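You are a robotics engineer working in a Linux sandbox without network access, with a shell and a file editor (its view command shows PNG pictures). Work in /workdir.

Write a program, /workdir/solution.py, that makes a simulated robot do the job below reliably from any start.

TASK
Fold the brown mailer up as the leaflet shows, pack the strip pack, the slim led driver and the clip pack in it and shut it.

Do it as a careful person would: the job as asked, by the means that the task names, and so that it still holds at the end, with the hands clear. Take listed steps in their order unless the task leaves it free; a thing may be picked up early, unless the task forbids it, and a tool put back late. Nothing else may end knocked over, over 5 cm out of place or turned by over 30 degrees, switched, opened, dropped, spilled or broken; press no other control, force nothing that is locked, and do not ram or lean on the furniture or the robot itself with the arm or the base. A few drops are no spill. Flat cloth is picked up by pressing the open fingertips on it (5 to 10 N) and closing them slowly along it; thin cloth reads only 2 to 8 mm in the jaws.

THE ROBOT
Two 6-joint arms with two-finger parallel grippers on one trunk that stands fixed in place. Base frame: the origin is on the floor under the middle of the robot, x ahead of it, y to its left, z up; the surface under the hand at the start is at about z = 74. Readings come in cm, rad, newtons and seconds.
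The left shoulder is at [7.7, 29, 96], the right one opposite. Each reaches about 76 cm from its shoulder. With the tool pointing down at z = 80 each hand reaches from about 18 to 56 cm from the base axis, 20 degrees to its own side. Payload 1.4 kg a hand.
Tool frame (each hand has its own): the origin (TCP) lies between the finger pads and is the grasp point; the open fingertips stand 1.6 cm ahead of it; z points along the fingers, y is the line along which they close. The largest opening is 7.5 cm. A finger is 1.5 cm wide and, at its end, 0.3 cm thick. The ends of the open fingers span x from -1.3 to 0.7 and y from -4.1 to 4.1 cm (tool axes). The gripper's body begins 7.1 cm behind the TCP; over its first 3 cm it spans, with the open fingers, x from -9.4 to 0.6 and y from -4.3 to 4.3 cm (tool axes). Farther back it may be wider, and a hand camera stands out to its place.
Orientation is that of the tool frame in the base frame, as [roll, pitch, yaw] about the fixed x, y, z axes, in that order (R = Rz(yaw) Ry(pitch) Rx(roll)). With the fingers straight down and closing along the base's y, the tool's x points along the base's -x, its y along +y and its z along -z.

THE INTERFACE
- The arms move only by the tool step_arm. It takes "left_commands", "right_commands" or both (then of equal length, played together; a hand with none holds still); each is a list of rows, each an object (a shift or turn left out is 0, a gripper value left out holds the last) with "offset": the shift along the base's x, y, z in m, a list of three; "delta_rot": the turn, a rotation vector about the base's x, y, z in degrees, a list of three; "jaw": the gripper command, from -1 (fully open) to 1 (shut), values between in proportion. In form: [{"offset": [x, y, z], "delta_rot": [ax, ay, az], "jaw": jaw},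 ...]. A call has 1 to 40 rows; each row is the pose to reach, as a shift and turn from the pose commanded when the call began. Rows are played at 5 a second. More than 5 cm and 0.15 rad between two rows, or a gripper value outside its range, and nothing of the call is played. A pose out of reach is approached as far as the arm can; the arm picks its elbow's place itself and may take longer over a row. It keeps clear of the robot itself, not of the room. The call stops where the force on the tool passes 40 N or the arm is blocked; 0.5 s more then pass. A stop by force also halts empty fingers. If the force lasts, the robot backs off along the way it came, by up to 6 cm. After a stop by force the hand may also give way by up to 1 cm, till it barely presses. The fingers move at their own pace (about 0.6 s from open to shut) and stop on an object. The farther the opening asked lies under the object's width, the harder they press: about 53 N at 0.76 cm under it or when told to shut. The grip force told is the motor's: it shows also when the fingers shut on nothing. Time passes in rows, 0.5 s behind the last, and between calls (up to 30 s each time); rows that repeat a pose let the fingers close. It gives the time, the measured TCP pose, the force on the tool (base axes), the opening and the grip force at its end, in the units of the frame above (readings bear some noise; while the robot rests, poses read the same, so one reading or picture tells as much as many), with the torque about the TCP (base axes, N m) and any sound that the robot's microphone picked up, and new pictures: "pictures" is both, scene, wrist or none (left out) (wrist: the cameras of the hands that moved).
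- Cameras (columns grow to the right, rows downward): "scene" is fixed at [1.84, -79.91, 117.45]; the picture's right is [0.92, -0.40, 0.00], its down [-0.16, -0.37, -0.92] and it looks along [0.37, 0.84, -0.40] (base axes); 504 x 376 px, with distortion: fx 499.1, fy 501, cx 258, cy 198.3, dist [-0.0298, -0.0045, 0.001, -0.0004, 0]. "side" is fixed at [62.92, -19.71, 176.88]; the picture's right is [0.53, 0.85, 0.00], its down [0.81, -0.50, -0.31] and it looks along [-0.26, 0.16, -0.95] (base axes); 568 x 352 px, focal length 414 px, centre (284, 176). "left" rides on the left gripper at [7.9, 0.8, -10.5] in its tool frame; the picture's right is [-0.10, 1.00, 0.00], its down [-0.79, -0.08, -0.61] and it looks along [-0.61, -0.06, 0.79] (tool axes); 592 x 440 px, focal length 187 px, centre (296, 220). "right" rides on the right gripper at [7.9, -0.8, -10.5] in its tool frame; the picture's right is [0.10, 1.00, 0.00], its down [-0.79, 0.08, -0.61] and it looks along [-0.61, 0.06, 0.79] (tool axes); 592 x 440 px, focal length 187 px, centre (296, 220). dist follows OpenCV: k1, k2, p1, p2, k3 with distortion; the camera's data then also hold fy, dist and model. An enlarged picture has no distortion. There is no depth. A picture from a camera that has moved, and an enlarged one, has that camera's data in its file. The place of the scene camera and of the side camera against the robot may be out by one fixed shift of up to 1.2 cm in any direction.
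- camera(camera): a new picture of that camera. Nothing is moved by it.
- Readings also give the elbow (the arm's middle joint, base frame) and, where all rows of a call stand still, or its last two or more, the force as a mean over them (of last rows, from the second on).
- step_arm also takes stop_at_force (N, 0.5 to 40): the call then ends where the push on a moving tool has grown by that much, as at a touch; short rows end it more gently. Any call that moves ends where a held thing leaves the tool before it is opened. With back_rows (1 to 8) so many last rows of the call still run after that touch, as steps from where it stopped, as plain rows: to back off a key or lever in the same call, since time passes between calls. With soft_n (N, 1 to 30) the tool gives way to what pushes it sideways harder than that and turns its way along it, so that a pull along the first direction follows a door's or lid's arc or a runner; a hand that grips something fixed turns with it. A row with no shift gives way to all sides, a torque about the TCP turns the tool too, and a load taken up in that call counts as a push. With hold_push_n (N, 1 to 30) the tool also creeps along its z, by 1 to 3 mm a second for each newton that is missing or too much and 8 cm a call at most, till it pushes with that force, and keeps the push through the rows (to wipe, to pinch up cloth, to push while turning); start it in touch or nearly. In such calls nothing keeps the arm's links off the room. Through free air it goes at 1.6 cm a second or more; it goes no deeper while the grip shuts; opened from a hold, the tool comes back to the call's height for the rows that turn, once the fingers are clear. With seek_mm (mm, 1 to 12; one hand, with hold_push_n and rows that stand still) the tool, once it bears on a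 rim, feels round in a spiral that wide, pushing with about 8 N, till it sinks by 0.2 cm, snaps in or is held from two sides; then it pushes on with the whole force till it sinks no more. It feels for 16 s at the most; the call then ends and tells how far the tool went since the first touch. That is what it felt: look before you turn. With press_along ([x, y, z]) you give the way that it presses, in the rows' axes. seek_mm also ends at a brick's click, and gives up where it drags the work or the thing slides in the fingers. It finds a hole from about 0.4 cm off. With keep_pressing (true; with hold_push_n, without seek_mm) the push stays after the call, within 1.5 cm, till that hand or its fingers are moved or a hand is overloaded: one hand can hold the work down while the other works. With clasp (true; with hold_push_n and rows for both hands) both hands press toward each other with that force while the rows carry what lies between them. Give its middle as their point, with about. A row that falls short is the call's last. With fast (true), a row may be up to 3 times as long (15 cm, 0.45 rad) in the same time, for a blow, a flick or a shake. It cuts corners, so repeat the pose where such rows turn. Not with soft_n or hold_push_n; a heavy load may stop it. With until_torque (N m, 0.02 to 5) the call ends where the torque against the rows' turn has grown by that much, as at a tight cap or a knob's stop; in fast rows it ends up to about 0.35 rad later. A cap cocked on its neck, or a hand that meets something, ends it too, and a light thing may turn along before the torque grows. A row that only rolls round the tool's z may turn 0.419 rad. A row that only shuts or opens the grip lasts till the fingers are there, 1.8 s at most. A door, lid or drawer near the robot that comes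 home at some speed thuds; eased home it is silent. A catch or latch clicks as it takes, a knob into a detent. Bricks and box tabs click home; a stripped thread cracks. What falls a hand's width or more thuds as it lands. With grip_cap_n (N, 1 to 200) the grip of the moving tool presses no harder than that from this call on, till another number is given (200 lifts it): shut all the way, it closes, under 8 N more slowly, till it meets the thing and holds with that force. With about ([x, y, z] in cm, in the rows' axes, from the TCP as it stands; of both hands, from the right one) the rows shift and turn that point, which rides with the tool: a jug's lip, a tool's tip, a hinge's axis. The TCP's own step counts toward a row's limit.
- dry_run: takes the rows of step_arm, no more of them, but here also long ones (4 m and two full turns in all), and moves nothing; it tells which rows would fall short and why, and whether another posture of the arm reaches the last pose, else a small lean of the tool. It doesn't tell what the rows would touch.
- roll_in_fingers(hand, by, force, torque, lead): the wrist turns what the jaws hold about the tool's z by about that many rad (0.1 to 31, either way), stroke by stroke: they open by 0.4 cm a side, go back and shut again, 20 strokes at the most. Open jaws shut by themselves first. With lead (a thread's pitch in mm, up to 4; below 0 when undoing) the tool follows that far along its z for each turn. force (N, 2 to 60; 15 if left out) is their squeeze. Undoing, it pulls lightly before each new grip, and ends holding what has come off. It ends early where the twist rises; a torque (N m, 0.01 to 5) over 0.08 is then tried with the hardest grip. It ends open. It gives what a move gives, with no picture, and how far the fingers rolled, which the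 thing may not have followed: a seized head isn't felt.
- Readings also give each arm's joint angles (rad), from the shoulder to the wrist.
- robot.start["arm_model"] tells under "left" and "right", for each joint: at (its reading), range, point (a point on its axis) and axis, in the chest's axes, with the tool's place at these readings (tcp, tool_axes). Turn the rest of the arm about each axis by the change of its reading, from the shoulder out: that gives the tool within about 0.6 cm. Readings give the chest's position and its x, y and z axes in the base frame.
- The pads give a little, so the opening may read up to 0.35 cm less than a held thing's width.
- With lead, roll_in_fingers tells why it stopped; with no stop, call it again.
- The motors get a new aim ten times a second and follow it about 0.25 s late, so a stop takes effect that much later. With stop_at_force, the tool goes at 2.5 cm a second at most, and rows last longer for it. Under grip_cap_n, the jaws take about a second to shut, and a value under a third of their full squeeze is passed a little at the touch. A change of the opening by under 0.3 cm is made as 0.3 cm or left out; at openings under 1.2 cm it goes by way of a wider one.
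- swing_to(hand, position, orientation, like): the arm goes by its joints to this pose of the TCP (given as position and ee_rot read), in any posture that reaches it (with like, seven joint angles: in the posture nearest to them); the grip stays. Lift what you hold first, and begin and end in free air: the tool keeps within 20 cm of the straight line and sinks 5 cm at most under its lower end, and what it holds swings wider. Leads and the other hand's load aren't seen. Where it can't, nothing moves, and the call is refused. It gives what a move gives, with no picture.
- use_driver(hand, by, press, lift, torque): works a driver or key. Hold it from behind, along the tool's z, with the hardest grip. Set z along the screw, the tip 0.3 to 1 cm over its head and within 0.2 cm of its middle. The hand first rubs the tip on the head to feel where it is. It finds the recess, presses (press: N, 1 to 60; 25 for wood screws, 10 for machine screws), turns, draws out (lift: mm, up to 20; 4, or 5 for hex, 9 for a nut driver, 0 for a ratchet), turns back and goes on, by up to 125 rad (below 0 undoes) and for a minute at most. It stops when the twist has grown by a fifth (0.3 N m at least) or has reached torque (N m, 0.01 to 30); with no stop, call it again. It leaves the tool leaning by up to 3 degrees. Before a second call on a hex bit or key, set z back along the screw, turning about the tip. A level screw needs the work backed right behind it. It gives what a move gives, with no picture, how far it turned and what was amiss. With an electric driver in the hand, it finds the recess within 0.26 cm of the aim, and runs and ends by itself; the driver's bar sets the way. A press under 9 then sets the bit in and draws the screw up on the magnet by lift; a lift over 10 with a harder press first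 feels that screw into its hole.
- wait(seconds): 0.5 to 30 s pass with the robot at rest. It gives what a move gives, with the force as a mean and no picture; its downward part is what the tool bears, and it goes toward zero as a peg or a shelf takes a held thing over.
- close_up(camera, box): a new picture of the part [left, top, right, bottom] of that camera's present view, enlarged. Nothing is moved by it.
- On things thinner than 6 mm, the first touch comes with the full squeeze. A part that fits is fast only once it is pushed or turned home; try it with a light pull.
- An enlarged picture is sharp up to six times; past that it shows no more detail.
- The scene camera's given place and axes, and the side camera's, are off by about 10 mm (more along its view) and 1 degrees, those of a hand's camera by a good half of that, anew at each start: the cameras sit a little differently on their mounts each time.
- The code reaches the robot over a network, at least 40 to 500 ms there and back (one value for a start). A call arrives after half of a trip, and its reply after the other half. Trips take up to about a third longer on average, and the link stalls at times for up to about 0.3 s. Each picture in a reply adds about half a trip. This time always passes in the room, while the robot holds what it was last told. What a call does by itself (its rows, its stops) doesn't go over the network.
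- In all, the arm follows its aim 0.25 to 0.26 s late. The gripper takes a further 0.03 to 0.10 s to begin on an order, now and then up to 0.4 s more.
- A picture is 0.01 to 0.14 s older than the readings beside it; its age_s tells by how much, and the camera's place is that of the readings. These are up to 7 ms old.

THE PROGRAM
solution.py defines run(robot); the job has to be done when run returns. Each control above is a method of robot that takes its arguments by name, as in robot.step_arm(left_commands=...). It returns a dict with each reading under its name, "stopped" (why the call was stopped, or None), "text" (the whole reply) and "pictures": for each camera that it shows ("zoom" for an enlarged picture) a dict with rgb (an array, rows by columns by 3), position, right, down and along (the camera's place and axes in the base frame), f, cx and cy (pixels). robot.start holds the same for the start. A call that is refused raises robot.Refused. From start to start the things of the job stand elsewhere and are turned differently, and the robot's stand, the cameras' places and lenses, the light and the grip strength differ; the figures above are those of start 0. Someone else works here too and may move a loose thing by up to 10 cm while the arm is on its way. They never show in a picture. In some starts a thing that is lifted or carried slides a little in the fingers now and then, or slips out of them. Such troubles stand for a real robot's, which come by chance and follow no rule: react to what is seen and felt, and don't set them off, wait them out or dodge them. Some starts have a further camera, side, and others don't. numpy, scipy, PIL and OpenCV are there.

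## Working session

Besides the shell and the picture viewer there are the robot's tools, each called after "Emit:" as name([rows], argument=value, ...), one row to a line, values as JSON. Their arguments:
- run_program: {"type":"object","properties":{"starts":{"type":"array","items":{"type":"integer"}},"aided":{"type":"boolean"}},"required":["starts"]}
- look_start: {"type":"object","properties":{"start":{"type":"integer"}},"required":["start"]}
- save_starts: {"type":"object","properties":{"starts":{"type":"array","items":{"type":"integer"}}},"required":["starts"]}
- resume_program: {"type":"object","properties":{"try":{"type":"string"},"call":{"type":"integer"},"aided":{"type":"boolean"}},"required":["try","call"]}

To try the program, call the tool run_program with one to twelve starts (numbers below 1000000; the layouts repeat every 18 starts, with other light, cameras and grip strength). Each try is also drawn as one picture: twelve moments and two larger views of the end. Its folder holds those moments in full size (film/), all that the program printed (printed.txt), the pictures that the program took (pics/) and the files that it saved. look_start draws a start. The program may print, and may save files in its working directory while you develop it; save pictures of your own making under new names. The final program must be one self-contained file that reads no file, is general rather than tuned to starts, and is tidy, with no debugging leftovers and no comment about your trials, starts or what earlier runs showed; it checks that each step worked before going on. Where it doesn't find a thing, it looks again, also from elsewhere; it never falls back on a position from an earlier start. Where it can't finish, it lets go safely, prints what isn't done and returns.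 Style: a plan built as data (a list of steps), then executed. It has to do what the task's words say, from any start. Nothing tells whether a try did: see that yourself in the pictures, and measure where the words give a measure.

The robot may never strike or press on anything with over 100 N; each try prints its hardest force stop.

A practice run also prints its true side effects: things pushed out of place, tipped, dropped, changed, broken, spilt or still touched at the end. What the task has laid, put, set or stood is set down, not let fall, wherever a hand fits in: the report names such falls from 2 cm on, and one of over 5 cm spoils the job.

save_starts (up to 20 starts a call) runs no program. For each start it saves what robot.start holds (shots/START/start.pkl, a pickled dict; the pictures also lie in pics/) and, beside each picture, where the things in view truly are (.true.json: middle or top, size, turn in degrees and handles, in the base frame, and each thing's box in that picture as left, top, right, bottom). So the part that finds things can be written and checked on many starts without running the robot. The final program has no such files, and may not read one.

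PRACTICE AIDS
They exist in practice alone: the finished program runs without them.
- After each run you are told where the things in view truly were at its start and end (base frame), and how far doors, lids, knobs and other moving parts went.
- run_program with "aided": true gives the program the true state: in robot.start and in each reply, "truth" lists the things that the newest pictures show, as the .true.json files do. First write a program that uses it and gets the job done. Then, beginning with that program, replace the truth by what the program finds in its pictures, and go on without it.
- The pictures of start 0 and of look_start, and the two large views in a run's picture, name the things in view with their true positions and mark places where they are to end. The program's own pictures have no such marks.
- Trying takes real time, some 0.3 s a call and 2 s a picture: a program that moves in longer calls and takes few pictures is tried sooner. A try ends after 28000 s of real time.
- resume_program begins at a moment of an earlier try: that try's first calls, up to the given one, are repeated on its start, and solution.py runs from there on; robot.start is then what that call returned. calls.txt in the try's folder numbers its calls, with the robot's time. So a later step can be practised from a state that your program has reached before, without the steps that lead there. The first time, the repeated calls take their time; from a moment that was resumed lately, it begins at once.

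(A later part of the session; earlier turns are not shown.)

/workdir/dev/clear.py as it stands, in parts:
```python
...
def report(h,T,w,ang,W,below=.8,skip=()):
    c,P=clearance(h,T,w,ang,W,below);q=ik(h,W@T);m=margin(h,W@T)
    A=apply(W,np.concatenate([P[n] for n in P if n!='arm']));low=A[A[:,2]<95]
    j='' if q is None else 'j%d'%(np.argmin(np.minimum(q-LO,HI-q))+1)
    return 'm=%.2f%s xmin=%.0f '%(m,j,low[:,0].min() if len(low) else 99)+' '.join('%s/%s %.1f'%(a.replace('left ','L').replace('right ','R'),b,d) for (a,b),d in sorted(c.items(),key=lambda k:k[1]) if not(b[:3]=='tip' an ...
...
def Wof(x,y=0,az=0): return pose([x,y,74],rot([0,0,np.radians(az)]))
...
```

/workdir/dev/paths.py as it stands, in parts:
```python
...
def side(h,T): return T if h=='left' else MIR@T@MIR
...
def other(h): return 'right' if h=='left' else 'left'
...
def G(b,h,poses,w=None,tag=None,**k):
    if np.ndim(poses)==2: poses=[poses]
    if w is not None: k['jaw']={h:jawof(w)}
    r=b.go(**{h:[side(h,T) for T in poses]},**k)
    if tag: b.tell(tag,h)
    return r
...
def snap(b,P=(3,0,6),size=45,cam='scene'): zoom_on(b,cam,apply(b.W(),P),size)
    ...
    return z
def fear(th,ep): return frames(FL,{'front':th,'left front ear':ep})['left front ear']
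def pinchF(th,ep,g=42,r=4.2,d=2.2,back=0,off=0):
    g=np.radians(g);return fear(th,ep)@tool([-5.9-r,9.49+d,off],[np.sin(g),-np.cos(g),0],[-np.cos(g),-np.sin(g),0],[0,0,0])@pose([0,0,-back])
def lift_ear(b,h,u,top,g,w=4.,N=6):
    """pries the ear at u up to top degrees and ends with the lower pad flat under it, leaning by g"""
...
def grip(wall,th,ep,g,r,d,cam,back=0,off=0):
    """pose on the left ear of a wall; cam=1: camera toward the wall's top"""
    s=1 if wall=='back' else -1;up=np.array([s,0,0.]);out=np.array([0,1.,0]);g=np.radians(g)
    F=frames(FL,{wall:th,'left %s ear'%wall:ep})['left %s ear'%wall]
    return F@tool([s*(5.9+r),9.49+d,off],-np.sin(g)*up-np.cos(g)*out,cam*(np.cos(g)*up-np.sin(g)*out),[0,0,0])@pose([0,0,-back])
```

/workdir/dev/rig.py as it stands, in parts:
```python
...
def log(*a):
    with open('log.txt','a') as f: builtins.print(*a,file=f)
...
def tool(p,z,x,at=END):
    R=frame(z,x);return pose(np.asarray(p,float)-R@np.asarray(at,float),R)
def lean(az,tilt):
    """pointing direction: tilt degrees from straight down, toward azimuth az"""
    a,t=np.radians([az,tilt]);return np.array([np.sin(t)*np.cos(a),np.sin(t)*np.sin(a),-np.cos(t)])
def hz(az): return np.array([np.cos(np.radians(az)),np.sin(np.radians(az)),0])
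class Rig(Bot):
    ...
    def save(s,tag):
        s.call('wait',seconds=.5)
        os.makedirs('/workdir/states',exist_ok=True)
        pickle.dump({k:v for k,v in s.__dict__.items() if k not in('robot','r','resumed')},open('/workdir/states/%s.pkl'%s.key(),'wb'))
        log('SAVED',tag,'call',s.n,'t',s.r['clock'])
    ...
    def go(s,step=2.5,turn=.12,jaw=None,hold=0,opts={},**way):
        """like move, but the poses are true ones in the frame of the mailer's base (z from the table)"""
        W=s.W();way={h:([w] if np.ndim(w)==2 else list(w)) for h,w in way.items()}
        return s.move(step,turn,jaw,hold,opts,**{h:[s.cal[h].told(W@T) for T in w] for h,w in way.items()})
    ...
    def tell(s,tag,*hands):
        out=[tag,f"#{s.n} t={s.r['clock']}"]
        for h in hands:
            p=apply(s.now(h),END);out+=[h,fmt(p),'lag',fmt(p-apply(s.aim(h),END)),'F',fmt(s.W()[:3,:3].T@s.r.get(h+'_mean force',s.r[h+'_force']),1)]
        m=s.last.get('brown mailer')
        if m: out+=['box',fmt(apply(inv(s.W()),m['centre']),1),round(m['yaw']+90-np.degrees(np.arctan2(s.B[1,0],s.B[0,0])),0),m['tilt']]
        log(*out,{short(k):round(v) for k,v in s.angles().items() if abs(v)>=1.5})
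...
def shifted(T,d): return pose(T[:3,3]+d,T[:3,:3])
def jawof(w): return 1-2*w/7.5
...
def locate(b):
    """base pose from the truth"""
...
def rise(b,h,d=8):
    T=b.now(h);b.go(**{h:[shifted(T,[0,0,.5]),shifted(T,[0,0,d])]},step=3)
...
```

```bash
cd /workdir && cat dev/clear.py dev/calib.py; cat L P; ls runs | tail -50 | tr '\n' ' '; cat runs/024_start2/solution.py runs/027_start2/solution.py runs/038_start2/solution.py
```

```text
"""offline clearance of a hand against the mailer and the table (mailer frame, z from the table)"""
import numpy as np
from kin import *
from card import *
def _line(a,b,g=.35): a,b=np.array(a,float),np.array(b,float);n=max(2,int(np.linalg.norm(b-a)/g)+1);return a+(b-a)*np.linspace(0,1,n)[:,None]
def _finger():
    P=[]
    for z in np.r_[np.arange(1.6,-6.4,-.3),-6.4]:
        x0=np.interp(-z,[-1.6,3.6,5.2],[-.45,-5.5,-9.4]);t=np.interp(-z,[-1.6,1,5.1],[.22,.65,2.5])
        c=[(x0,0,z),(.6,0,z),(.6,t,z),(x0,t,z)]
        for a,b in zip(c,c[1:]+c[:1]): P.append(_line(a,b,.5))
    return np.concatenate(P)
FINGER=_finger()
def _box(lo,hi,g=.8):
    A=[np.linspace(l,h,max(2,int((h-l)/g)+1)) for l,h in zip(lo,hi)];G=np.stack(np.meshgrid(*A),-1).reshape(-1,3)
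    return G[(np.isclose(G,lo)|np.isclose(G,hi)).any(1)]
def _cyl(a,b,r,g=1.2):
    a,b=np.array(a,float),np.array(b,float);F=frame(b-a,[.3,.5,.81]);t=np.linspace(0,2*np.pi,14,endpoint=False)
    ring=np.cos(t)[:,None]*F[:,0]+np.sin(t)[:,None]*F[:,1]
    return np.concatenate([(_line(a,b,g)[:,None]+r*ring).reshape(-1,3),a+.5*r*ring,b+.5*r*ring])
RAIL=_box([-9.4,-4.4,-8.6],[.6,4.4,-6.4]);CYL=_cyl([-4.4,0,-8.6],[-4.4,0,-19.5],2.9)
CAM={h:np.concatenate([_box([7.2,.8*s-1.1,-13.3],[9.6,.8*s+1.1,-10.6],.6),_line([-1.5,0,-12.3],[8,.8*s,-12.3])]) for h,s in SIDE.items()}
def hand_parts(h,T,w,W):
    near=FINGER[:,2]>.7;P={}
    for s,n in((1,'+'),(-1,'-')):
        f=FINGER*[1,s,1]+[0,s*w/2,0];P['tip'+n]=apply(T,f[near]);P['fin'+n]=apply(T,f[~near])
    P.update(rail=apply(T,RAIL),cyl=apply(T,CYL),cam=apply(T,CAM[h]))
    q=ik(h,W@T)
    if q is not None:
        _,ps,ax=fk(h,q,True);ps=apply(inv(W),ps);ax=ax@W[:3,:3];a=ax[4]*-SIDE[h]*-1
        P['j5']=_cyl(ps[4]+3*a,ps[4]+9*a,3.4);P['j4']=_cyl(ps[3]-4*ax[3],ps[3]+4*ax[3],3.6);P['arm']=_cyl(ps[2],ps[3],3.2,2.5)
    return P
def poly_dist(poly,Q):
    poly=np.asarray(poly,float);a=poly[:,None];d=np.roll(poly,-1,0)[:,None]-a;r=Q[None,:,:2]-a
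    t=np.clip((r*d).sum(-1)/np.maximum((d*d).sum(-1),1e-9),0,1);e=np.linalg.norm(r-t[...,None]*d,axis=-1).min(0)
    e[inside(poly,Q[:,:2])]=0
    return np.hypot(e,Q[:,2])-TH/2
def clearance(h,T,w,ang,W,below=1.):
    F=frames(pose([0,0,TH/2]),ang);P=hand_parts(h,T,w,W);names=list(P);A=np.concatenate([P[n] for n in names]);lab=np.repeat(np.arange(len(names)),[len(P[n]) for n in names]);out={}
    for i,n in enumerate(names):
        z=P[n][:,2].min()
        if z<below: out['table',n]=z
    for n in NAMES:
        Q=apply(inv(F[n]),A);m=np.abs(Q[:,2])<below+.2
        if not m.any() or abs(F[n][2,2])>.999 and F[n][2,3]<.3: continue
        d=poly_dist(PANELS[n][3],Q[m])
        for i in np.unique(lab[m][d<below]): out[n,names[i]]=d[lab[m]==i].min()
    return out,P
def report(h,T,w,ang,W,below=.8,skip=()):
    c,P=clearance(h,T,w,ang,W,below);q=ik(h,W@T);m=margin(h,W@T)
    A=apply(W,np.concatenate([P[n] for n in P if n!='arm']));low=A[A[:,2]<95]
    j='' if q is None else 'j%d'%(np.argmin(np.minimum(q-LO,HI-q))+1)
    return 'm=%.2f%s xmin=%.0f '%(m,j,low[:,0].min() if len(low) else 99)+' '.join('%s/%s %.1f'%(a.replace('left ','L').replace('right ','R'),b,d) for (a,b),d in sorted(c.items(),key=lambda k:k[1]) if not(b[:3]=='tip' and (a in skip or 'all' in skip)))
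def gap(P,Q):
    from scipy.spatial import cKDTree
    return cKDTree(np.concatenate(list(P.values()))).query(np.concatenate(list(Q.values())))[0].min()
def Wof(x,y=0,az=0): return pose([x,y,74],rot([0,0,np.radians(az)]))
def worst(h,T,w,angs,W,skip=(),cap=3.,table=True):
    """smallest clearance over several states; the tips and, near them, the fingers may touch the panels in skip"""
    best=(cap,'')
    for A in angs:
        c,_=clearance(h,T,w,A,W,cap)
        for (a,p),d in c.items():
            if p[:3] in('tip','fin') and (a in skip): 
                if p[:3]=='tip' or d>.2: continue
            if d<best[0]: best=(d,a+'/'+p)
    return best
def search(f,x0,sig,n=300,seed=0,lo=None,hi=None):
    rng=np.random.default_rng(seed);x=np.array(x0,float);fx=f(x);sig=np.array(sig,float)
    for i in range(n):
        y=x+sig*rng.standard_normal(len(x))*rng.choice([1,.4,.15])
        if lo is not None: y=np.clip(y,lo,hi)
        fy=f(y)
        if fy[0]>=fx[0]: x,fx=y,fy
    return np.round(x,1).tolist(),fx
import numpy as np, cv2
from kin import *
from card import *
from scipy.optimize import least_squares
TIP=np.array([0.42,0.16,1.6])   # the corner of a fingertip that the hand's camera sees foremost
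def find_tips(v,T,width):
    """pixels of the two fingertips' ends; T is the tool pose that goes with the view"""
    out=[];K=4
    for s in (-1,1):
        y=s*(width/2+TIP[1]);p=v.pix(apply(T,[TIP[0],y,TIP[2]]));back=v.pix(apply(T,[TIP[0],y+s*.2,TIP[2]-2.5]))
        L=np.linalg.norm(back-p);d=(back-p)/L;n=np.array([-d[1],d[0]]);R=1.1*L
        a=np.arange(-R,1.6*R,1/K*L/25);c=np.arange(-R,R,1/K*L/25)
        px=p+a[:,None,None]*d+c[None,:,None]*n;im=v.get(v.lum,px)
        if not np.isfinite(im).all(): return None
        dark=np.percentile(im[-len(a)//6:],8);light=np.median(im[:len(a)//3])
        if light<1.6*dark+10: return None
        _,lab=cv2.connectedComponents((im<(dark+light)/2).astype(np.uint8));k=np.bincount(lab[-1][lab[-1]>0]).argmax()
        ys,xs=np.nonzero(lab==k);top=ys.min()
        if top==0: return None
        out.append(p+a[top]*d+c[xs[(ys>top+K)&(ys<top+3*K)]].mean()*n)
    return np.array(out)
class ArmCal:
    SIG=np.r_[[1.5,1.,.6],[.012]*3,[.015]*3,[.06]*3,[.6,.6,.9],[.012]*3]
    def __init__(s,hand,X0): s.hand=hand;s.X0=X0;s.set(np.zeros(18))
    def set(s,x):
        s.x=x;o=pose([6,30*SIDE[s.hand],92]);s.base=o@twist(x[:6])@inv(o);s.dq=x[6:12];s.X=s.X0@twist(x[12:18])
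    def true_q(s,q): return s.base@fk(s.hand,q+s.dq)
    def true(s,T): return s.true_q(ik(s.hand,T))
    def joints(s,T):
        q=ik(s.hand,inv(s.base)@T);return None if q is None else q-s.dq
    def margin(s,T):
        q=s.joints(T);return -9 if q is None else float(np.min(np.minimum(q-LO,HI-q)))
    def told(s,T): return fk(s.hand,s.joints(T))
def solve(cals,views,tips,B,fixB=False):
    """views: (hand, q, camera pose in the blank's frame, weight matrix); tips: (hand, width, directions)"""
    hs=list(cals);N=18*len(hs)
    def res(x,parts=False):
        Bx=B@twist([x[N],x[N+1],0,0,0,x[N+2]]);r=[]
        for i,h in enumerate(hs): cals[h].set(x[18*i:18*i+18])
        for h,q,C,L in views:
            e=inv(Bx@C)@cals[h].true_q(q)@cals[h].X;r.append(L@np.r_[e[:3,3],rotvec(e[:3,:3])])
        if parts: return np.array(r),Bx
        r=[a/(1+a@a/40)**.25 for a in r]
        for h,w,d in tips:
            P=apply(inv(cals[h].X),[[TIP[0],s*(w/2+TIP[1]),TIP[2]] for s in(-1,1)]);r.append((P[:,:2]/P[:,2:]-d).ravel()/.0015)
        return np.concatenate(r+[x[18*i:18*i+18]/ArmCal.SIG for i in range(len(hs))]+[x[N:]/(1e-3 if fixB else 10)])
    x=least_squares(res,np.r_[np.concatenate([cals[h].x for h in hs]),0,0,0],max_nfev=8).x
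    return res(x,True)
def weight(H):
    """whitening of a view's pose error: the fit's own doubt plus that of the arm"""
    cov=np.linalg.inv(H)+np.diag([.05**2]*3+[.003**2]*3)
    return np.linalg.cholesky(np.linalg.inv(cov)).T
#!/bin/bash
# show the log of the newest run(s)
d=$(ls -dt /workdir/runs/*/ | head -1); echo $d; cat $d/log.txt | cut -c1-${1:-260}
#!/bin/bash
# montage of the newest run's pictures: P pattern cols scale
d=$(ls -dt /workdir/runs/*/ | head -1)
python3 -c "
import cv2,sys,glob,re
sys.path.insert(0,'/workdir/tmp')
from mont import mont
f=[x for x in sorted(glob.glob('$d/pics/*.png')) if re.search('${1:-zoom}',x.split('/')[-1]) and not x.split('/')[-1].startswith('000')][${4:-:}];print([x.split('/')[-1] for x in f])
cv2.imwrite('/workdir/tmp/a.png',mont([cv2.imread(x) for x in f],${2:-2},${3:-1}))"
002_start0 003_start0 004_start4 005_start4 006_start10 006_start15 006_start2 007_start2 008_start2 009_start2 010_start2 011_start2 012_start2 013_start2 014_start2 015_start2 016_start2 017_start2 018_start2 019_start2 020_start2 021_start2 022_start2 023_start2 024_start2 025_start2 026_start2 027_start2 028_start2 029_start2 030_start2 031_start2 032_start2 033_start2 034_start2 035_start2 036_start2 037_start2 038_start2 039_start2 import sys;sys.path.insert(0,'/workdir/dev')
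from paths import *
def run(robot):
    b=Rig(robot);h='left';o=other(h);s=SIDE[h]
    b.go(left=tool([5,18,10],lean(-90,20),hz(180)),right=side('right',holder(-2.5,3,9)),step=4)
    press(b,o,-2.5,3)
    pry(b,h,(9.3,s*9.49),90*s,5.56,45)
    z=lean(-90,45);L=lambda th,r:lower(arc((9.3,9.49),90,th,r,.14),z,hz(180),2)
    G(b,h,[L(20,7.5),L(6,6.8),L(7,4.8),L(25,4.6),L(43,4.4),L(43,2.6)],step=1,tag='under')
    G(b,h,thin(0,45),0,'grip',hold=4,step=.3);log(b.r[h+'_width'])
    rise(b,o,12)
    M=rel(b,37,0,0)
    b.go(**{h:[blend(np.eye(4),M,t)@side(h,thin(55*t,45-5*t)) for t in (.25,.5,.75,1)]},step=1.5,hold=1);b.tell('raised',h);locate(b)
    press(b,o,-2.5,3)
    G(b,h,[thin(35,40),thin(20,35)],step=1.5)
    G(b,h,thin(20,35),3,hold=3);G(b,h,thin(20,30,d=8),3,'released',step=2)
    b.save('P1')
import sys;sys.path.insert(0,'/workdir/dev')
from paths import *
@guarded
def run(b):
    h='left';o=other(h);s=SIDE[h];locate(b)
    T=lambda th,ep,back=0:thin(th,ep,2,9,22,back)
    P=lambda th,ep,back=0:pinch(th,ep,46,3.7,2.1,back)
    G(b,h,[T(19,24,6),T(19,26,2.5),T(19,36,0)],3,'in',step=1.2)
    G(b,h,T(19,36),0,'grip',hold=3);log(b.r[h+'_width'])
    rise(b,o,10)
    G(b,o,[holder(-2,20,12),P(68,0,9)],3,step=4)
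    G(b,h,[T(30,42),T(45,42),T(60,42),T(73,42)],0,'raised',step=1,hold=1)
    G(b,o,[P(68,0,4),P(68,0)],3,'in',step=1.2)
    G(b,o,P(68,0),0,'pinch',hold=3);log(b.r[o+'_width'])
    snap(b)
    G(b,h,T(70,35),3,hold=3);G(b,h,T(70,30,7),3,'released',step=2)
    G(b,o,P(92,0),0,'up',step=1,hold=1);locate(b)
    G(b,h,[P(90,15,8),P(90,15,2),P(90,10,0)],4,'in',step=2)
    G(b,h,P(90,5),0,'pinch',hold=3);log(b.r[h+'_width'])
    b.save('both')
    M=rel(b,45,0,0);b.go(**{k:M@side(k,P(92,0)) for k in SIDE},step=1.5,hold=1);b.tell('moved',h,o);locate(b)
    for th,ep in((110,-8),(130,-20),(150,-30),(175,-40),(150,-30),(120,-10),(92,0)): b.go(**{k:side(k,P(th,ep)) for k in SIDE},step=1);b.tell('wall %d'%th,h,o)
    b.go(**{k:side(k,P(92,0)) for k in SIDE},jaw={k:jawof(3) for k in SIDE},hold=3);b.go(**{k:side(k,P(92,0,7)) for k in SIDE});b.tell('released')
    b.save('back done')
import sys;sys.path.insert(0,'/workdir/dev')
from paths import *
@guarded
def run(b):
    h='left';o=other(h);s=SIDE[h];locate(b)
    G(b,h,tool([-9,17,6],lean(-90,14),hz(180)),step=4)
    lift_ear(b,h,-9.6,52,40)
    P=lambda th,ep,**k:pinchF(th,ep,40,**k)
    G(b,h,[P(0,52,back=2.5,off=1.8),P(0,52,off=1.8)],step=.7,tag='in')
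    G(b,h,P(0,52),0,step=.4,hold=2,tag='grip');log(b.r[h+'_width'])
    for way in ([(20,45),(45,30)],[(70,12),(90,-3)]): G(b,h,[P(*a) for a in way],step=1,tag='raise')
    G(b,h,P(90,-3),3,hold=3);G(b,h,P(90,-3,back=6),3,tag='free')
    b.save('front up');locate(b)
    Q=(-5.9,4)
    T=lambda th,r,az,tilt,off=.3:tool(arc(Q,180,th,r,off),lean(az,tilt),hz(90+az))
    def L(th,*a):
        t=np.radians(th);return load(b,h,T(th,*a),(3+.025*th)*np.array([np.sin(t),0,np.cos(t)]))
    G(b,h,[shifted(T(40,9.5,-20,46),[0,10,2]),T(35,8.5,-10,46)],0,step=3)
    G(b,h,[T(30,5.5,-10,46)],0,'under',step=1)
    for way in([(60,5.2,-10,48)],[(80,5.3,-15,50),(100,5.4,-20,50)],[(115,5.5,-24,49),(130,5.5,-28,48)],[(145,5.5,-35,45)],[(155,5.5,-35,45)],[(165,5.5,-35,45)]):
        G(b,h,[L(*a) for a in way],0,'push %d'%way[-1][0],step=1,hold=1)
    snap(b,(-3,0,4))
    b.call('wait',seconds=8);b.tell('waited',h,o)
    G(b,h,[T(*a) for a in [(145,5.5,-35,45),(120,5.5,-25,46),(100,5.5,-20,48),(80,5.5,-10,48),(60,6,-10,48)]],0,'back',step=1.5)
    b.cam('scene');b.tell('')
    b.save('front done')
```

View /workdir/start0/pics/000_scene.png

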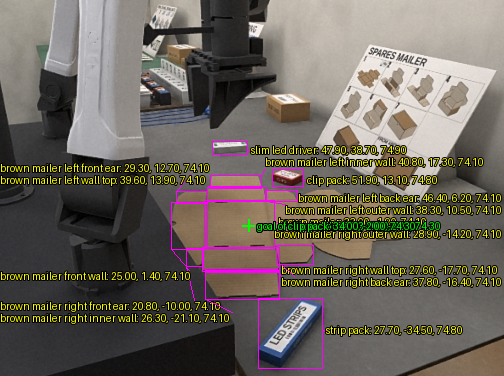

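```bash
cd /workdir && cat > tmp/s1.py <<'E'
import sys;sys.path.insert(0,'/workdir/dev')
from paths import *
from clear import *
for x in (42,46):
  W=Wof(x)
  for g,r,d in((35,4,2.4),(28,3.5,2.6),(22,4.2,2.6),(35,2.6,2.8),(45,2.6,2.8)):
    print('x',x,g,r,d)
    for th,ep in((85,0),(90,-20),(110,-25),(130,-40),(150,-55),(160,-65),(165,-80)):
        A={'back':80,'front':th,'left front ear':ep,'right front ear':ep}
        T=grip('front',th,ep,g,r,d,-1)
        print('   ',th,ep,report('left',T,.3,A,W,1.2,('left front ear',)).replace('Lfront ear/fin+ -0.0','').replace('Lfront ear/fin- -0.0',''))
E
python3 tmp/s1.py
```

```text
x 42 35 4 2.4
    85 0 m=0.64j5 xmin=30 Lfront ear/fin- 0.0 Lfront ear/fin+ 0.0 front/tip- 0.6 front/tip+ 0.6 front/fin- 0.8 front/fin+ 0.8
    90 -20 m=0.46j3 xmin=24 Lfront ear/fin- 0.0 Lfront ear/fin+ 0.0 front/tip+ 0.6 front/tip- 0.6 front/fin+ 0.8 front/fin- 0.8
    110 -25 m=0.76j3 xmin=30 Lfront ear/fin- 0.0 Lfront ear/fin+ 0.0 front/tip+ 0.6 front/tip- 0.6 front/fin+ 0.8 front/fin- 0.9
    130 -40 m=0.90j5 xmin=29 Lfront ear/fin- 0.0 Lfront ear/fin+ 0.0 front/tip+ 0.6 front/tip- 0.6 front/fin+ 0.9 front/fin- 0.9
    150 -55 m=0.81j4 xmin=31 Lfront ear/fin+ 0.0 Lfront ear/fin- 0.0 Lwing/j5 0.1 Lwing/rail 0.1 Lwing/fin+ 0.3 Lback ear/fin+ 0.5 front/tip+ 0.6 front/tip- 0.7 front/fin+ 0.9 front/fin- 0.9 Lwing/fin- 1.0
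    160 -65 m=0.54j4 xmin=33 Lback ear/fin- -0.1 lid/fin- -0.1 lid/rail -0.1 Lback ear/fin+ -0.1 Lwing/rail -0.1 Lwing/j5 -0.0 back/fin- 0.0 Lfront ear/fin+ 0.0 Lfront ear/fin- 0.0 Lwing/fin- 0.0 Lwing/cyl 0.2 Lwing/fin+ 0.2 Lback ear/rail 0.3 back/fin+ 0.5 front/tip+ 0.7 front/tip- 0.7 front/fin+ 0.9 front/fin- 0.9 back/rail 0.9
    165 -80 m=0.31j4 xmin=34 back/fin- -0.1 Lback ear/fin+ -0.1 Lwing/cyl -0.1 lid/rail -0.1 lid/j5 -0.1 Lwing/rail -0.1 Lback ear/rail -0.1 Lwing/j5 -0.1 Lback ear/fin- 0.0 tuck/j4 0.0 Lfront ear/fin- 0.0 Lfront ear/fin+ 0.0 lid/fin- 0.0 tuck/j5 0.1 back/rail 0.2 back/fin+ 0.2 Lwing/fin- 0.4 lid/cyl 0.5 Lwing/fin+ 0.6 front/tip+ 0.7 front/tip- 0.7 front/fin+ 0.9 front/fin- 0.9 tuck/cyl 1.0
x 42 28 3.5 2.6
    85 0 m=0.50j5 xmin=28 Lfront ear/fin- 0.0 Lfront ear/fin+ 0.0 table/cam 0.1 front/tip- 0.7 front/tip+ 0.7 front/fin- 1.1 front/fin+ 1.1
    90 -20 m=0.40j3 xmin=21 Lfront ear/fin- 0.0 Lfront ear/fin+ 0.0 table/cam 0.1 front/tip+ 0.7 front/tip- 0.8 front/fin+ 1.1 front/fin- 1.1
    110 -25 m=0.64j3 xmin=28 Lfront ear/fin- 0.0 Lfront ear/fin+ 0.0 front/tip+ 0.7 front/tip- 0.8 front/fin+ 1.1 front/fin- 1.1
    130 -40 m=0.86j3 xmin=27 Lfront ear/fin- 0.0 Lfront ear/fin+ 0.0 front/tip+ 0.8 front/tip- 0.8 front/fin+ 1.1 front/fin- 1.2
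    150 -55 m=1.02j5 xmin=29 Lfront ear/fin+ 0.0 Lfront ear/fin- 0.0 front/tip+ 0.8 front/tip- 0.8 Lwing/j5 0.8 front/fin+ 1.2 front/fin- 1.2
    160 -65 m=0.76j4 xmin=31 Lwing/j5 -0.1 Lfront ear/fin+ 0.0 Lfront ear/fin- 0.0 Lback ear/fin+ 0.1 Lwing/rail 0.1 Lwing/fin+ 0.3 Lwing/fin- 0.4 front/tip+ 0.8 front/tip- 0.8 lid/fin- 0.8 lid/rail 0.9 Lback ear/fin- 0.9 back/fin- 1.0 front/fin+ 1.2 Lback ear/rail 1.2
    165 -80 m=0.53j4 xmin=32 lid/rail -0.1 lid/fin- -0.1 back/fin- -0.1 Lwing/fin- -0.0 lid/j5 -0.0 Lwing/rail -0.0 Lback ear/fin- -0.0 Lback ear/fin+ 0.0 Lfront ear/fin- 0.0 Lfront ear/fin+ 0.0 Lwing/j5 0.0 tuck/j5 0.1 Lwing/fin+ 0.1 back/fin+ 0.4 back/rail 0.8 front/tip+ 0.8 Lback ear/rail 0.9 front/tip- 0.9
x 42 22 4.2 2.6
    85 0 m=0.38j5 xmin=28 table/cam -0.6 Lfront ear/fin- 0.0 Lfront ear/fin+ 0.0 front/tip+ 0.7 front/tip- 0.7
    90 -20 m=0.36j3 xmin=20 table/cam -0.6 Lfront ear/fin+ 0.0 Lfront ear/fin- 0.0 front/tip+ 0.7 front/tip- 0.7
    110 -25 m=0.57j3 xmin=26 Lfront ear/fin- 0.0 Lfront ear/fin+ 0.0 front/tip+ 0.7 front/tip- 0.7 table/cam 1.2
    130 -40 m=0.76j3 xmin=27 Lfront ear/fin- 0.0 Lfront ear/fin+ 0.0 front/tip+ 0.7 front/tip- 0.8
    150 -55 m=1.02j5 xmin=29 Lfront ear/fin+ 0.0 Lfront ear/fin- 0.0 front/tip+ 0.8 front/tip- 0.8
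    160 -65 m=0.91j4 xmin=30 Lfront ear/fin- 0.0 Lfront ear/fin+ 0.0 Lwing/fin+ 0.3 Lwing/rail 0.3 Lwing/j5 0.3 Lwing/fin- 0.4 front/tip+ 0.8 front/tip- 0.8 lid/fin- 0.9 lid/rail 1.1 Lback ear/fin+ 1.1
    165 -80 m=0.66j4 xmin=31 lid/fin- -0.1 Lwing/rail -0.1 lid/rail -0.1 Lwing/fin- -0.1 Lfront ear/fin- 0.0 Lfront ear/fin+ 0.0 Lwing/j5 0.0 Lwing/fin+ 0.0 lid/j5 0.1 tuck/j5 0.2 Lback ear/fin+ 0.6 back/fin- 0.7 front/tip+ 0.8 front/tip- 0.8 back/fin+ 0.9 Lback ear/fin- 0.9
x 42 35 2.6 2.8
    85 0 m=0.63j5 xmin=29 Lfront ear/fin- 0.0 Lfront ear/fin+ 0.0 table/cam 0.9 front/tip- 1.0 front/tip+ 1.0
    90 -20 m=0.45j3 xmin=23 Lfront ear/fin+ 0.0 Lfront ear/fin- 0.0 table/cam 1.0 front/tip+ 1.0 front/tip- 1.0
    110 -25 m=0.72j3 xmin=29 Lfront ear/fin+ 0.0 Lfront ear/fin- 0.0 front/tip+ 1.0 front/tip- 1.0
    130 -40 m=0.90j5 xmin=28 Lfront ear/fin- 0.0 Lfront ear/fin+ 0.0 front/tip+ 1.0 front/tip- 1.0
    150 -55 m=0.87j4 xmin=30 Lwing/j5 -0.1 Lfront ear/fin+ 0.0 Lfront ear/fin- 0.0 front/tip+ 1.0 front/tip- 1.1
    160 -65 m=0.60j4 xmin=32 Lback ear/rail -0.1 Lfront ear/fin+ 0.0 Lfront ear/fin- 0.0 Lwing/j5 0.0 Lback ear/fin+ 0.0 Lwing/rail 0.2 Lback ear/fin- 0.7 Lwing/fin- 0.7 Lwing/fin+ 0.8 back/fin- 0.8 lid/rail 0.9 back/rail 1.0 lid/fin- 1.0 back/fin+ 1.0 front/tip+ 1.1 front/tip- 1.1
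    165 -80 m=0.38j4 xmin=33 Lback ear/fin+ -0.1 lid/rail -0.1 Lback ear/rail -0.1 tuck/j5 -0.1 Lwing/j5 -0.1 Lwing/rail -0.1 Lback ear/fin- -0.1 back/rail -0.0 back/fin- -0.0 Lfront ear/fin+ 0.0 Lfront ear/fin- 0.0 lid/j5 0.1 lid/fin- 0.1 tuck/j4 0.2 Lwing/cyl 0.2 back/fin+ 0.3 Lwing/fin- 0.6 Lwing/fin+ 1.0 front/tip+ 1.1 front/tip- 1.1
x 42 45 2.6 2.8
    85 0 m=0.70j3 xmin=30 Lfront ear/fin- 0.0 Lfront ear/fin+ 0.0 front/tip+ 1.1 front/tip- 1.1 front/fin- 1.1 front/fin+ 1.1 table/tip- 1.1 table/tip+ 1.2
    90 -20 m=0.55j3 xmin=25 Lfront ear/fin+ 0.0 Lfront ear/fin- 0.0 front/tip+ 1.1 front/tip- 1.1 front/fin+ 1.1 front/fin- 1.1 table/tip+ 1.2 table/tip- 1.2
    110 -25 m=0.87j3 xmin=30 Lfront ear/fin- 0.0 Lfront ear/fin+ 0.0 front/tip+ 1.1 front/tip- 1.1 front/fin+ 1.1 front/fin- 1.1
    130 -40 m=0.96j5 xmin=30 Lfront ear/fin- 0.0 Lfront ear/fin+ 0.0 Lwing/j5 0.3 front/tip+ 1.1 front/tip- 1.2 front/fin+ 1.2 front/fin- 1.2
    150 -55 m=0.57j4 xmin=32 Lback ear/rail -0.0 Lfront ear/fin+ 0.0 Lfront ear/fin- 0.0 Lwing/j5 0.1 Lback ear/fin+ 0.3 Lwing/rail 0.5 front/tip+ 1.2 front/fin+ 1.2 Lwing/fin+ 1.2 front/tip- 1.2 front/fin- 1.2
    160 -65 m=0.30j4 xmin=34 Lback ear/fin+ -0.1 Lwing/cyl -0.1 Lwing/j5 -0.1 Lback ear/rail -0.1 Lback ear/fin- -0.1 lid/rail -0.1 back/fin- -0.1 back/rail -0.1 Lfront ear/fin+ 0.0 Lfront ear/fin- 0.0 back/fin+ 0.1 Lwing/rail 0.1 lid/fin- 0.6 tuck/j4 0.7 Lwing/fin- 1.2 front/tip+ 1.2 lid/j4 1.2 front/fin+ 1.2 front/tip- 1.2
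    165 -80 m=0.07j4 xmin=35 back/fin- -0.1 Lback ear/rail -0.1 tuck/j4 -0.1 tuck/arm -0.1 lid/cyl -0.1 Lback ear/fin+ -0.1 Lwing/cyl -0.1 Lback ear/fin- -0.1 back/rail 0.0 Lfront ear/fin+ 0.0 Lfront ear/fin- 0.0 back/fin+ 0.0 lid/rail 0.1 Lwing/rail 0.2 lid/j4 0.3 lid/j5 0.5 Lwing/j5 0.6 back/cyl 0.7 tuck/cyl 0.7 Lback ear/cyl 0.8 front/tip+ 1.2
x 46 35 4 2.4
    85 0 m=0.62j5 xmin=34 Lfront ear/fin- 0.0 Lfront ear/fin+ 0.0 front/tip- 0.6 front/tip+ 0.6 front/fin- 0.8 front/fin+ 0.8
    90 -20 m=0.63j3 xmin=28 Lfront ear/fin- 0.0 Lfront ear/fin+ 0.0 front/tip+ 0.6 front/tip- 0.6 front/fin+ 0.8 front/fin- 0.8
    110 -25 m=0.77j5 xmin=34 Lfront ear/fin- 0.0 Lfront ear/fin+ 0.0 front/tip+ 0.6 front/tip- 0.6 front/fin+ 0.8 front/fin- 0.9
    130 -40 m=0.90j5 xmin=33 Lfront ear/fin- 0.0 Lfront ear/fin+ 0.0 front/tip+ 0.6 front/tip- 0.6 front/fin+ 0.9 front/fin- 0.9
    150 -55 m=0.67j4 xmin=35 Lfront ear/fin+ 0.0 Lfront ear/fin- 0.0 Lwing/j5 0.1 Lwing/rail 0.1 Lwing/fin+ 0.3 Lback ear/fin+ 0.5 front/tip+ 0.6 front/tip- 0.7 front/fin+ 0.9 front/fin- 0.9 Lwing/fin- 1.0
    160 -65 m=0.36j4 xmin=37 Lback ear/fin- -0.1 lid/fin- -0.1 lid/rail -0.1 Lback ear/fin+ -0.1 Lwing/rail -0.1 Lwing/j5 -0.0 back/fin- 0.0 Lfront ear/fin+ 0.0 Lfront ear/fin- 0.0 Lwing/fin- 0.0 Lwing/cyl 0.2 Lwing/fin+ 0.2 Lback ear/rail 0.3 back/fin+ 0.5 front/tip+ 0.7 front/tip- 0.7 front/fin+ 0.9 front/fin- 0.9 back/rail 0.9
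    165 -80 m=0.06j4 xmin=38 back/fin- -0.1 Lback ear/fin+ -0.1 Lwing/cyl -0.1 lid/rail -0.1 Lwing/rail -0.1 Lback ear/rail -0.1 lid/j5 -0.0 Lback ear/fin- 0.0 Lwing/j5 0.0 Lfront ear/fin- 0.0 Lfront ear/fin+ 0.0 lid/fin- 0.0 tuck/j5 0.2 back/rail 0.2 tuck/j4 0.2 back/fin+ 0.2 Lwing/fin- 0.4 lid/cyl 0.5 Lwing/fin+ 0.6 front/tip+ 0.7 front/tip- 0.7 front/fin+ 0.9 front/fin- 0.9 tuck/cyl 1.0
x 46 28 3.5 2.6
    85 0 m=0.49j5 xmin=32 Lfront ear/fin- 0.0 Lfront ear/fin+ 0.0 table/cam 0.1 front/tip- 0.7 front/tip+ 0.7 front/fin- 1.1 front/fin+ 1.1
    90 -20 m=0.57j3 xmin=25 Lfront ear/fin- 0.0 Lfront ear/fin+ 0.0 table/cam 0.1 front/tip+ 0.7 front/tip- 0.8 front/fin+ 1.1 front/fin- 1.1
    110 -25 m=0.69j5 xmin=32 Lfront ear/fin- 0.0 Lfront ear/fin+ 0.0 front/tip+ 0.7 front/tip- 0.8 front/fin+ 1.1 front/fin- 1.1
    130 -40 m=0.86j5 xmin=31 Lfront ear/fin- 0.0 Lfront ear/fin+ 0.0 front/tip+ 0.8 front/tip- 0.8 front/fin+ 1.1 front/fin- 1.2
    150 -55 m=0.92j4 xmin=33 Lfront ear/fin+ 0.0 Lfront ear/fin- 0.0 front/tip+ 0.8 front/tip- 0.8 Lwing/j5 0.9 front/fin+ 1.2 front/fin- 1.2
    160 -65 m=0.62j4 xmin=35 Lwing/j5 -0.1 Lfront ear/fin+ 0.0 Lfront ear/fin- 0.0 Lback ear/fin+ 0.1 Lwing/rail 0.1 Lwing/fin+ 0.3 Lwing/fin- 0.4 front/tip+ 0.8 front/tip- 0.8 lid/fin- 0.8 lid/rail 0.9 Lback ear/fin- 0.9 back/fin- 1.0 front/fin+ 1.2 Lback ear/rail 1.2
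    165 -80 m=0.37j4 xmin=36 lid/rail -0.1 lid/fin- -0.1 back/fin- -0.1 tuck/j5 -0.1 Lwing/fin- -0.0 Lwing/rail -0.0 Lback ear/fin- -0.0 Lback ear/fin+ 0.0 Lfront ear/fin- 0.0 Lfront ear/fin+ 0.0 Lwing/j5 0.0 lid/j5 0.1 Lwing/fin+ 0.1 back/fin+ 0.4 back/rail 0.8 front/tip+ 0.8 Lback ear/rail 0.9 front/tip- 0.9
x 46 22 4.2 2.6
    85 0 m=0.38j5 xmin=32 table/cam -0.6 Lfront ear/fin- 0.0 Lfront ear/fin+ 0.0 front/tip+ 0.7 front/tip- 0.7
    90 -20 m=0.52j3 xmin=25 table/cam -0.6 Lfront ear/fin+ 0.0 Lfront ear/fin- 0.0 front/tip+ 0.7 front/tip- 0.7
    110 -25 m=0.63j5 xmin=30 Lfront ear/fin- 0.0 Lfront ear/fin+ 0.0 front/tip+ 0.7 front/tip- 0.7 table/cam 1.2
    130 -40 m=0.83j5 xmin=31 Lfront ear/fin- 0.0 Lfront ear/fin+ 0.0 front/tip+ 0.7 front/tip- 0.8
    150 -55 m=1.02j5 xmin=33 Lfront ear/fin+ 0.0 Lfront ear/fin- 0.0 front/tip+ 0.8 front/tip- 0.8
    160 -65 m=0.78j4 xmin=34 Lfront ear/fin- 0.0 Lfront ear/fin+ 0.0 Lwing/fin+ 0.3 Lwing/rail 0.3 Lwing/j5 0.3 Lwing/fin- 0.4 front/tip+ 0.8 front/tip- 0.8 lid/fin- 0.9 lid/rail 1.1 Lback ear/fin+ 1.1
    165 -80 m=0.52j4 xmin=35 lid/fin- -0.1 Lwing/rail -0.1 lid/rail -0.1 Lwing/fin- -0.1 lid/j5 -0.0 Lwing/j5 -0.0 Lfront ear/fin- 0.0 Lfront ear/fin+ 0.0 Lwing/fin+ 0.0 tuck/j5 0.2 Lback ear/fin+ 0.6 back/fin- 0.7 front/tip+ 0.8 front/tip- 0.8 back/fin+ 0.9 Lback ear/fin- 0.9
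x 46 35 2.6 2.8
    85 0 m=0.62j5 xmin=33 Lfront ear/fin- 0.0 Lfront ear/fin+ 0.0 table/cam 0.9 front/tip- 1.0 front/tip+ 1.0
    90 -20 m=0.62j3 xmin=27 Lfront ear/fin+ 0.0 Lfront ear/fin- 0.0 table/cam 1.0 front/tip+ 1.0 front/tip- 1.0
    110 -25 m=0.77j5 xmin=33 Lfront ear/fin+ 0.0 Lfront ear/fin- 0.0 front/tip+ 1.0 front/tip- 1.0
    130 -40 m=0.89j5 xmin=32 Lfront ear/fin- 0.0 Lfront ear/fin+ 0.0 front/tip+ 1.0 front/tip- 1.0
    150 -55 m=0.73j4 xmin=34 Lwing/j5 -0.0 Lfront ear/fin+ 0.0 Lfront ear/fin- 0.0 front/tip+ 1.0 front/tip- 1.1
    160 -65 m=0.44j4 xmin=36 Lwing/j5 -0.1 Lback ear/rail -0.1 Lfront ear/fin+ 0.0 Lfront ear/fin- 0.0 Lback ear/fin+ 0.0 Lwing/rail 0.2 Lback ear/fin- 0.7 Lwing/fin- 0.7 Lwing/fin+ 0.8 back/fin- 0.8 lid/rail 0.9 back/rail 1.0 lid/fin- 1.0 back/fin+ 1.0 front/tip+ 1.1 front/tip- 1.1
    165 -80 m=0.18j4 xmin=37 Lback ear/fin+ -0.1 lid/rail -0.1 Lback ear/rail -0.1 Lwing/rail -0.1 Lwing/j5 -0.1 Lback ear/fin- -0.1 back/rail -0.0 back/fin- -0.0 tuck/j4 0.0 Lfront ear/fin+ 0.0 Lfront ear/fin- 0.0 tuck/j5 0.0 lid/j5 0.1 lid/fin- 0.1 Lwing/cyl 0.2 back/fin+ 0.3 Lwing/fin- 0.6 Lwing/fin+ 1.0 front/tip+ 1.1 front/tip- 1.1
x 46 45 2.6 2.8
    85 0 m=0.81j5 xmin=34 Lfront ear/fin- 0.0 Lfront ear/fin+ 0.0 front/tip+ 1.1 front/tip- 1.1 front/fin- 1.1 front/fin+ 1.1 table/tip- 1.1 table/tip+ 1.2
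    90 -20 m=0.72j3 xmin=29 Lfront ear/fin+ 0.0 Lfront ear/fin- 0.0 front/tip+ 1.1 front/tip- 1.1 front/fin+ 1.1 front/fin- 1.1 table/tip+ 1.2 table/tip- 1.2
    110 -25 m=0.89j5 xmin=34 Lfront ear/fin- 0.0 Lfront ear/fin+ 0.0 front/tip+ 1.1 front/tip- 1.1 front/fin+ 1.1 front/fin- 1.1
    130 -40 m=0.90j4 xmin=34 Lfront ear/fin- 0.0 Lfront ear/fin+ 0.0 Lwing/j5 0.5 front/tip+ 1.1 front/tip- 1.2 front/fin+ 1.2 front/fin- 1.2
    150 -55 m=0.41j4 xmin=36 Lwing/j5 -0.1 Lback ear/rail -0.0 Lfront ear/fin+ 0.0 Lfront ear/fin- 0.0 Lback ear/fin+ 0.3 Lwing/rail 0.5 front/tip+ 1.2 front/fin+ 1.2 Lwing/fin+ 1.2 front/tip- 1.2 front/fin- 1.2
    160 -65 m=0.06j4 xmin=38 Lback ear/fin+ -0.1 Lwing/cyl -0.1 Lback ear/rail -0.1 Lwing/j5 -0.1 Lback ear/fin- -0.1 lid/rail -0.1 back/fin- -0.1 back/rail -0.1 Lfront ear/fin+ 0.0 Lfront ear/fin- 0.0 back/fin+ 0.1 Lwing/rail 0.1 lid/fin- 0.6 tuck/j4 0.7 lid/j4 1.2 Lwing/fin- 1.2 front/tip+ 1.2 front/fin+ 1.2 front/tip- 1.2
    165 -80 m=-9.00 xmin=39 back/fin- -0.1 Lback ear/rail -0.1 lid/cyl -0.1 Lback ear/fin+ -0.1 Lwing/cyl -0.1 Lback ear/fin- -0.1 back/rail 0.0 Lfront ear/fin+ 0.0 Lfront ear/fin- 0.0 back/fin+ 0.0 lid/rail 0.1 Lwing/rail 0.2 back/cyl 0.7 tuck/cyl 0.7 Lback ear/cyl 0.8 front/tip+ 1.2
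```

```bash
cd /workdir && cat > solution.py <<'E'
import sys;sys.path.insert(0,'/workdir/dev')
from paths import *
@guarded
def run(b):
    h='left';o=other(h);s=SIDE[h];locate(b)
    G(b,h,tool([-9,17,6],lean(-90,14),hz(180)),step=4)
    lift_ear(b,h,-9.6,52,40)
    P=lambda th,ep,**k:pinchF(th,ep,40,**k)
    G(b,h,[P(0,52,back=2.5,off=1.8),P(0,52,off=1.8)],step=.7,tag='in')
    G(b,h,P(0,52),0,step=.4,hold=2,tag='grip');log(b.r[h+'_width'])
    G(b,h,[P(*a) for a in [(20,45),(45,30),(70,12),(90,0)]],step=1,tag='raise')
    locate(b);rise(b,o,9)
    T=lambda th,ep,back=0:grip('front',th,ep,30,4.4,2.4,-1,back)
    G(b,o,[shifted(T(90,0,7),[0,0,6])],4,step=4)
    G(b,o,[T(90,0,5),T(90,0)],4,'in',step=1.5)
    G(b,o,T(90,0),0,'grip',hold=2);log(b.r[o+'_width'])
    G(b,h,P(90,0),4,hold=2);G(b,h,[P(90,5,back=7),shifted(T(90,10,8),[0,0,5])],4,'free',step=3)
    G(b,h,[T(90,14,5),T(90,10)],4,'in',step=1.5)
    G(b,h,T(90,0),0,'grip',hold=2);log(b.r[h+'_width'])
    b.save('both front');snap(b,(0,0,6))
    for th,ep in((110,-20),(130,-40),(150,-55),(158,-60),(130,-35),(90,0),(88,25)): b.go(**{k:side(k,T(th,ep)) for k in SIDE},step=1,hold=2*(th==158));b.tell('wall %d'%th,h,o)
    b.go(**{k:side(k,T(86,10)) for k in SIDE},step=1)
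    b.go(**{k:side(k,T(86,10)) for k in SIDE},jaw={k:jawof(4) for k in SIDE},hold=2);b.go(**{k:side(k,T(86,10,7)) for k in SIDE});b.tell('released')
    b.save('front done');snap(b,(0,0,6))
E
```

```text
(no output)
```

Emit:
resume_program(try="036_start2", call=56, aided=true)

```text
start 2: the program ran to its end; ended at 192 s after 28 calls; force stops 0; side effects: mailer right front ear is still touched; mailer left front ear is still touched; picture: runs/040_start2/film.png
truly, at the start (base frame, cm): brown mailer middle [36.3, 6.1, 74.1], turned -97.0 degrees; strip pack middle [26.1, -25.4, 74.8], turned -113.0 degrees; brown mailer inside top [36.7, 6.0, 74.3], turned -97.0 degrees; slim led driver middle [41.6, 39.9, 74.9], turned -89.0 degrees; clip pack middle [58.9, 34.8, 74.8], turned 174.0 degrees; brown mailer right front ear middle [25.9, -4.9, 74.1], turned to -0.0 degrees (shut 90.0, open 0.0); blue plug middle [26.3, 65.8, 74.7], turned -90.0 degrees; brown mailer right outer wall middle [34.8, -7.0, 74.1], turned to -0.0 degrees (shut 90.0, open 0.0); brown mailer right wall top middle [34.4, -10.7, 74.1], turned to 0.0 degrees (shut 90.0, open 0.0); brown mailer right inner wall middle [33.9, -14.3, 74.1], turned to 0.0 degrees (shut 90.0, open 0.0); brown mailer front wall middle [27.2, 7.1, 74.1], turned to 0.0 degrees (shut 90.0, open 0.0); blue test lead middle [40.7, 65.7, 74.3]; brown mailer right back ear middle [44.0, -7.0, 74.1], turned to 0.0 degrees (shut 90.0, open 0.0); brown mailer back wall middle [45.5, 5.0, 74.1], turned to -0.0 degrees (shut 90.0, open 0.0); brown mailer left front ear middle [28.7, 19.2, 74.1], turned to -0.0 degrees (shut 90.0, open 0.0); brown mailer right lid wing middle [53.3, -7.2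, 74.1], turned to 0.0 degrees (shut 90.0, open 0.0)
truly, at the end (base frame, cm): brown mailer middle [46.7, 0.1, 74.2], turned -91.0 degrees; strip pack middle [25.9, -26.6, 74.8], turned -119.0 degrees; brown mailer inside top [47.1, 0.1, 74.4], turned -91.0 degrees; slim led driver middle [41.6, 39.9, 74.9], turned -89.0 degrees; clip pack middle [58.9, 34.8, 74.8], turned 174.0 degrees; brown mailer left front ear middle [41.1, 12.4, 77.5], turned to -0.8 degrees (shut 90.0, open 0.0); brown mailer right front ear middle [40.5, -11.8, 77.4], turned to 0.1 degrees (shut 90.0, open 0.0); brown mailer left outer wall middle [47.1, 13.3, 74.3], turned to 0.3 degrees (shut 90.0, open 0.0); brown mailer right outer wall middle [46.4, -13.1, 74.2], turned to 0.7 degrees (shut 90.0, open 0.0); brown mailer left wall top middle [47.2, 17.0, 74.3], turned to -0.0 degrees (shut 90.0, open 0.0); brown mailer right wall top middle [46.3, -16.7, 74.2], turned to -0.0 degrees (shut 90.0, open 0.0); brown mailer left inner wall middle [47.3, 20.6, 74.4], turned to -0.0 degrees (shut 90.0, open 0.0); brown mailer right inner wall middle [46.2, -20.4, 74.2], turned to -0.0 degrees (shut 90.0, open 0.0); brown mailer front wall middle [40.8, 0.3, 77.5], turned to 90.0 degrees (shut 90.0, open 0.0); brown mailer left back ear middle [53.9, 12.1, 77.3], turned to -0.9 degrees (shut 90.0, open 0.0); brown mailer right back ear middle [53.4, -12.2, 77.2], turned to -3.0 degrees (shut 90.0, open 0.0)
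truly, parts that move: brown mailer right front ear turns from 90 (shut) to 0 (open) degrees: -0 at the start, -58.7 to 0.7 on the way, 0.1 at the end; brown mailer right outer wall turns from 90 (shut) to 0 (open) degrees: -0 at the start, -0 to 0.7 on the way, 0.7 at the end; brown mailer right wall top turns from 90 (shut) to 0 (open) degrees: 0 at the start, 0 to 0 on the way, -0 at the end; brown mailer right inner wall turns from 90 (shut) to 0 (open) degrees: 0 at the start, 0 to 0 on the way, -0 at the end; brown mailer front wall turns from 90 (shut) to 0 (open) degrees: 0 at the start, 0 to 155.4 on the way, 90 at the end; brown mailer right back ear turns from 90 (shut) to 0 (open) degrees: 0 at the start, -3 to 0 on the way, -3 at the end; brown mailer back wall turns from 90 (shut) to 0 (open) degrees: -0 at the start, -0 to 77.1 on the way, 76.2 at the end; brown mailer left front ear turns from 90 (shut) to 0 (open) degrees: -0 at the start, -59.3 to 52.9 on the way, -0.8 at the end
```

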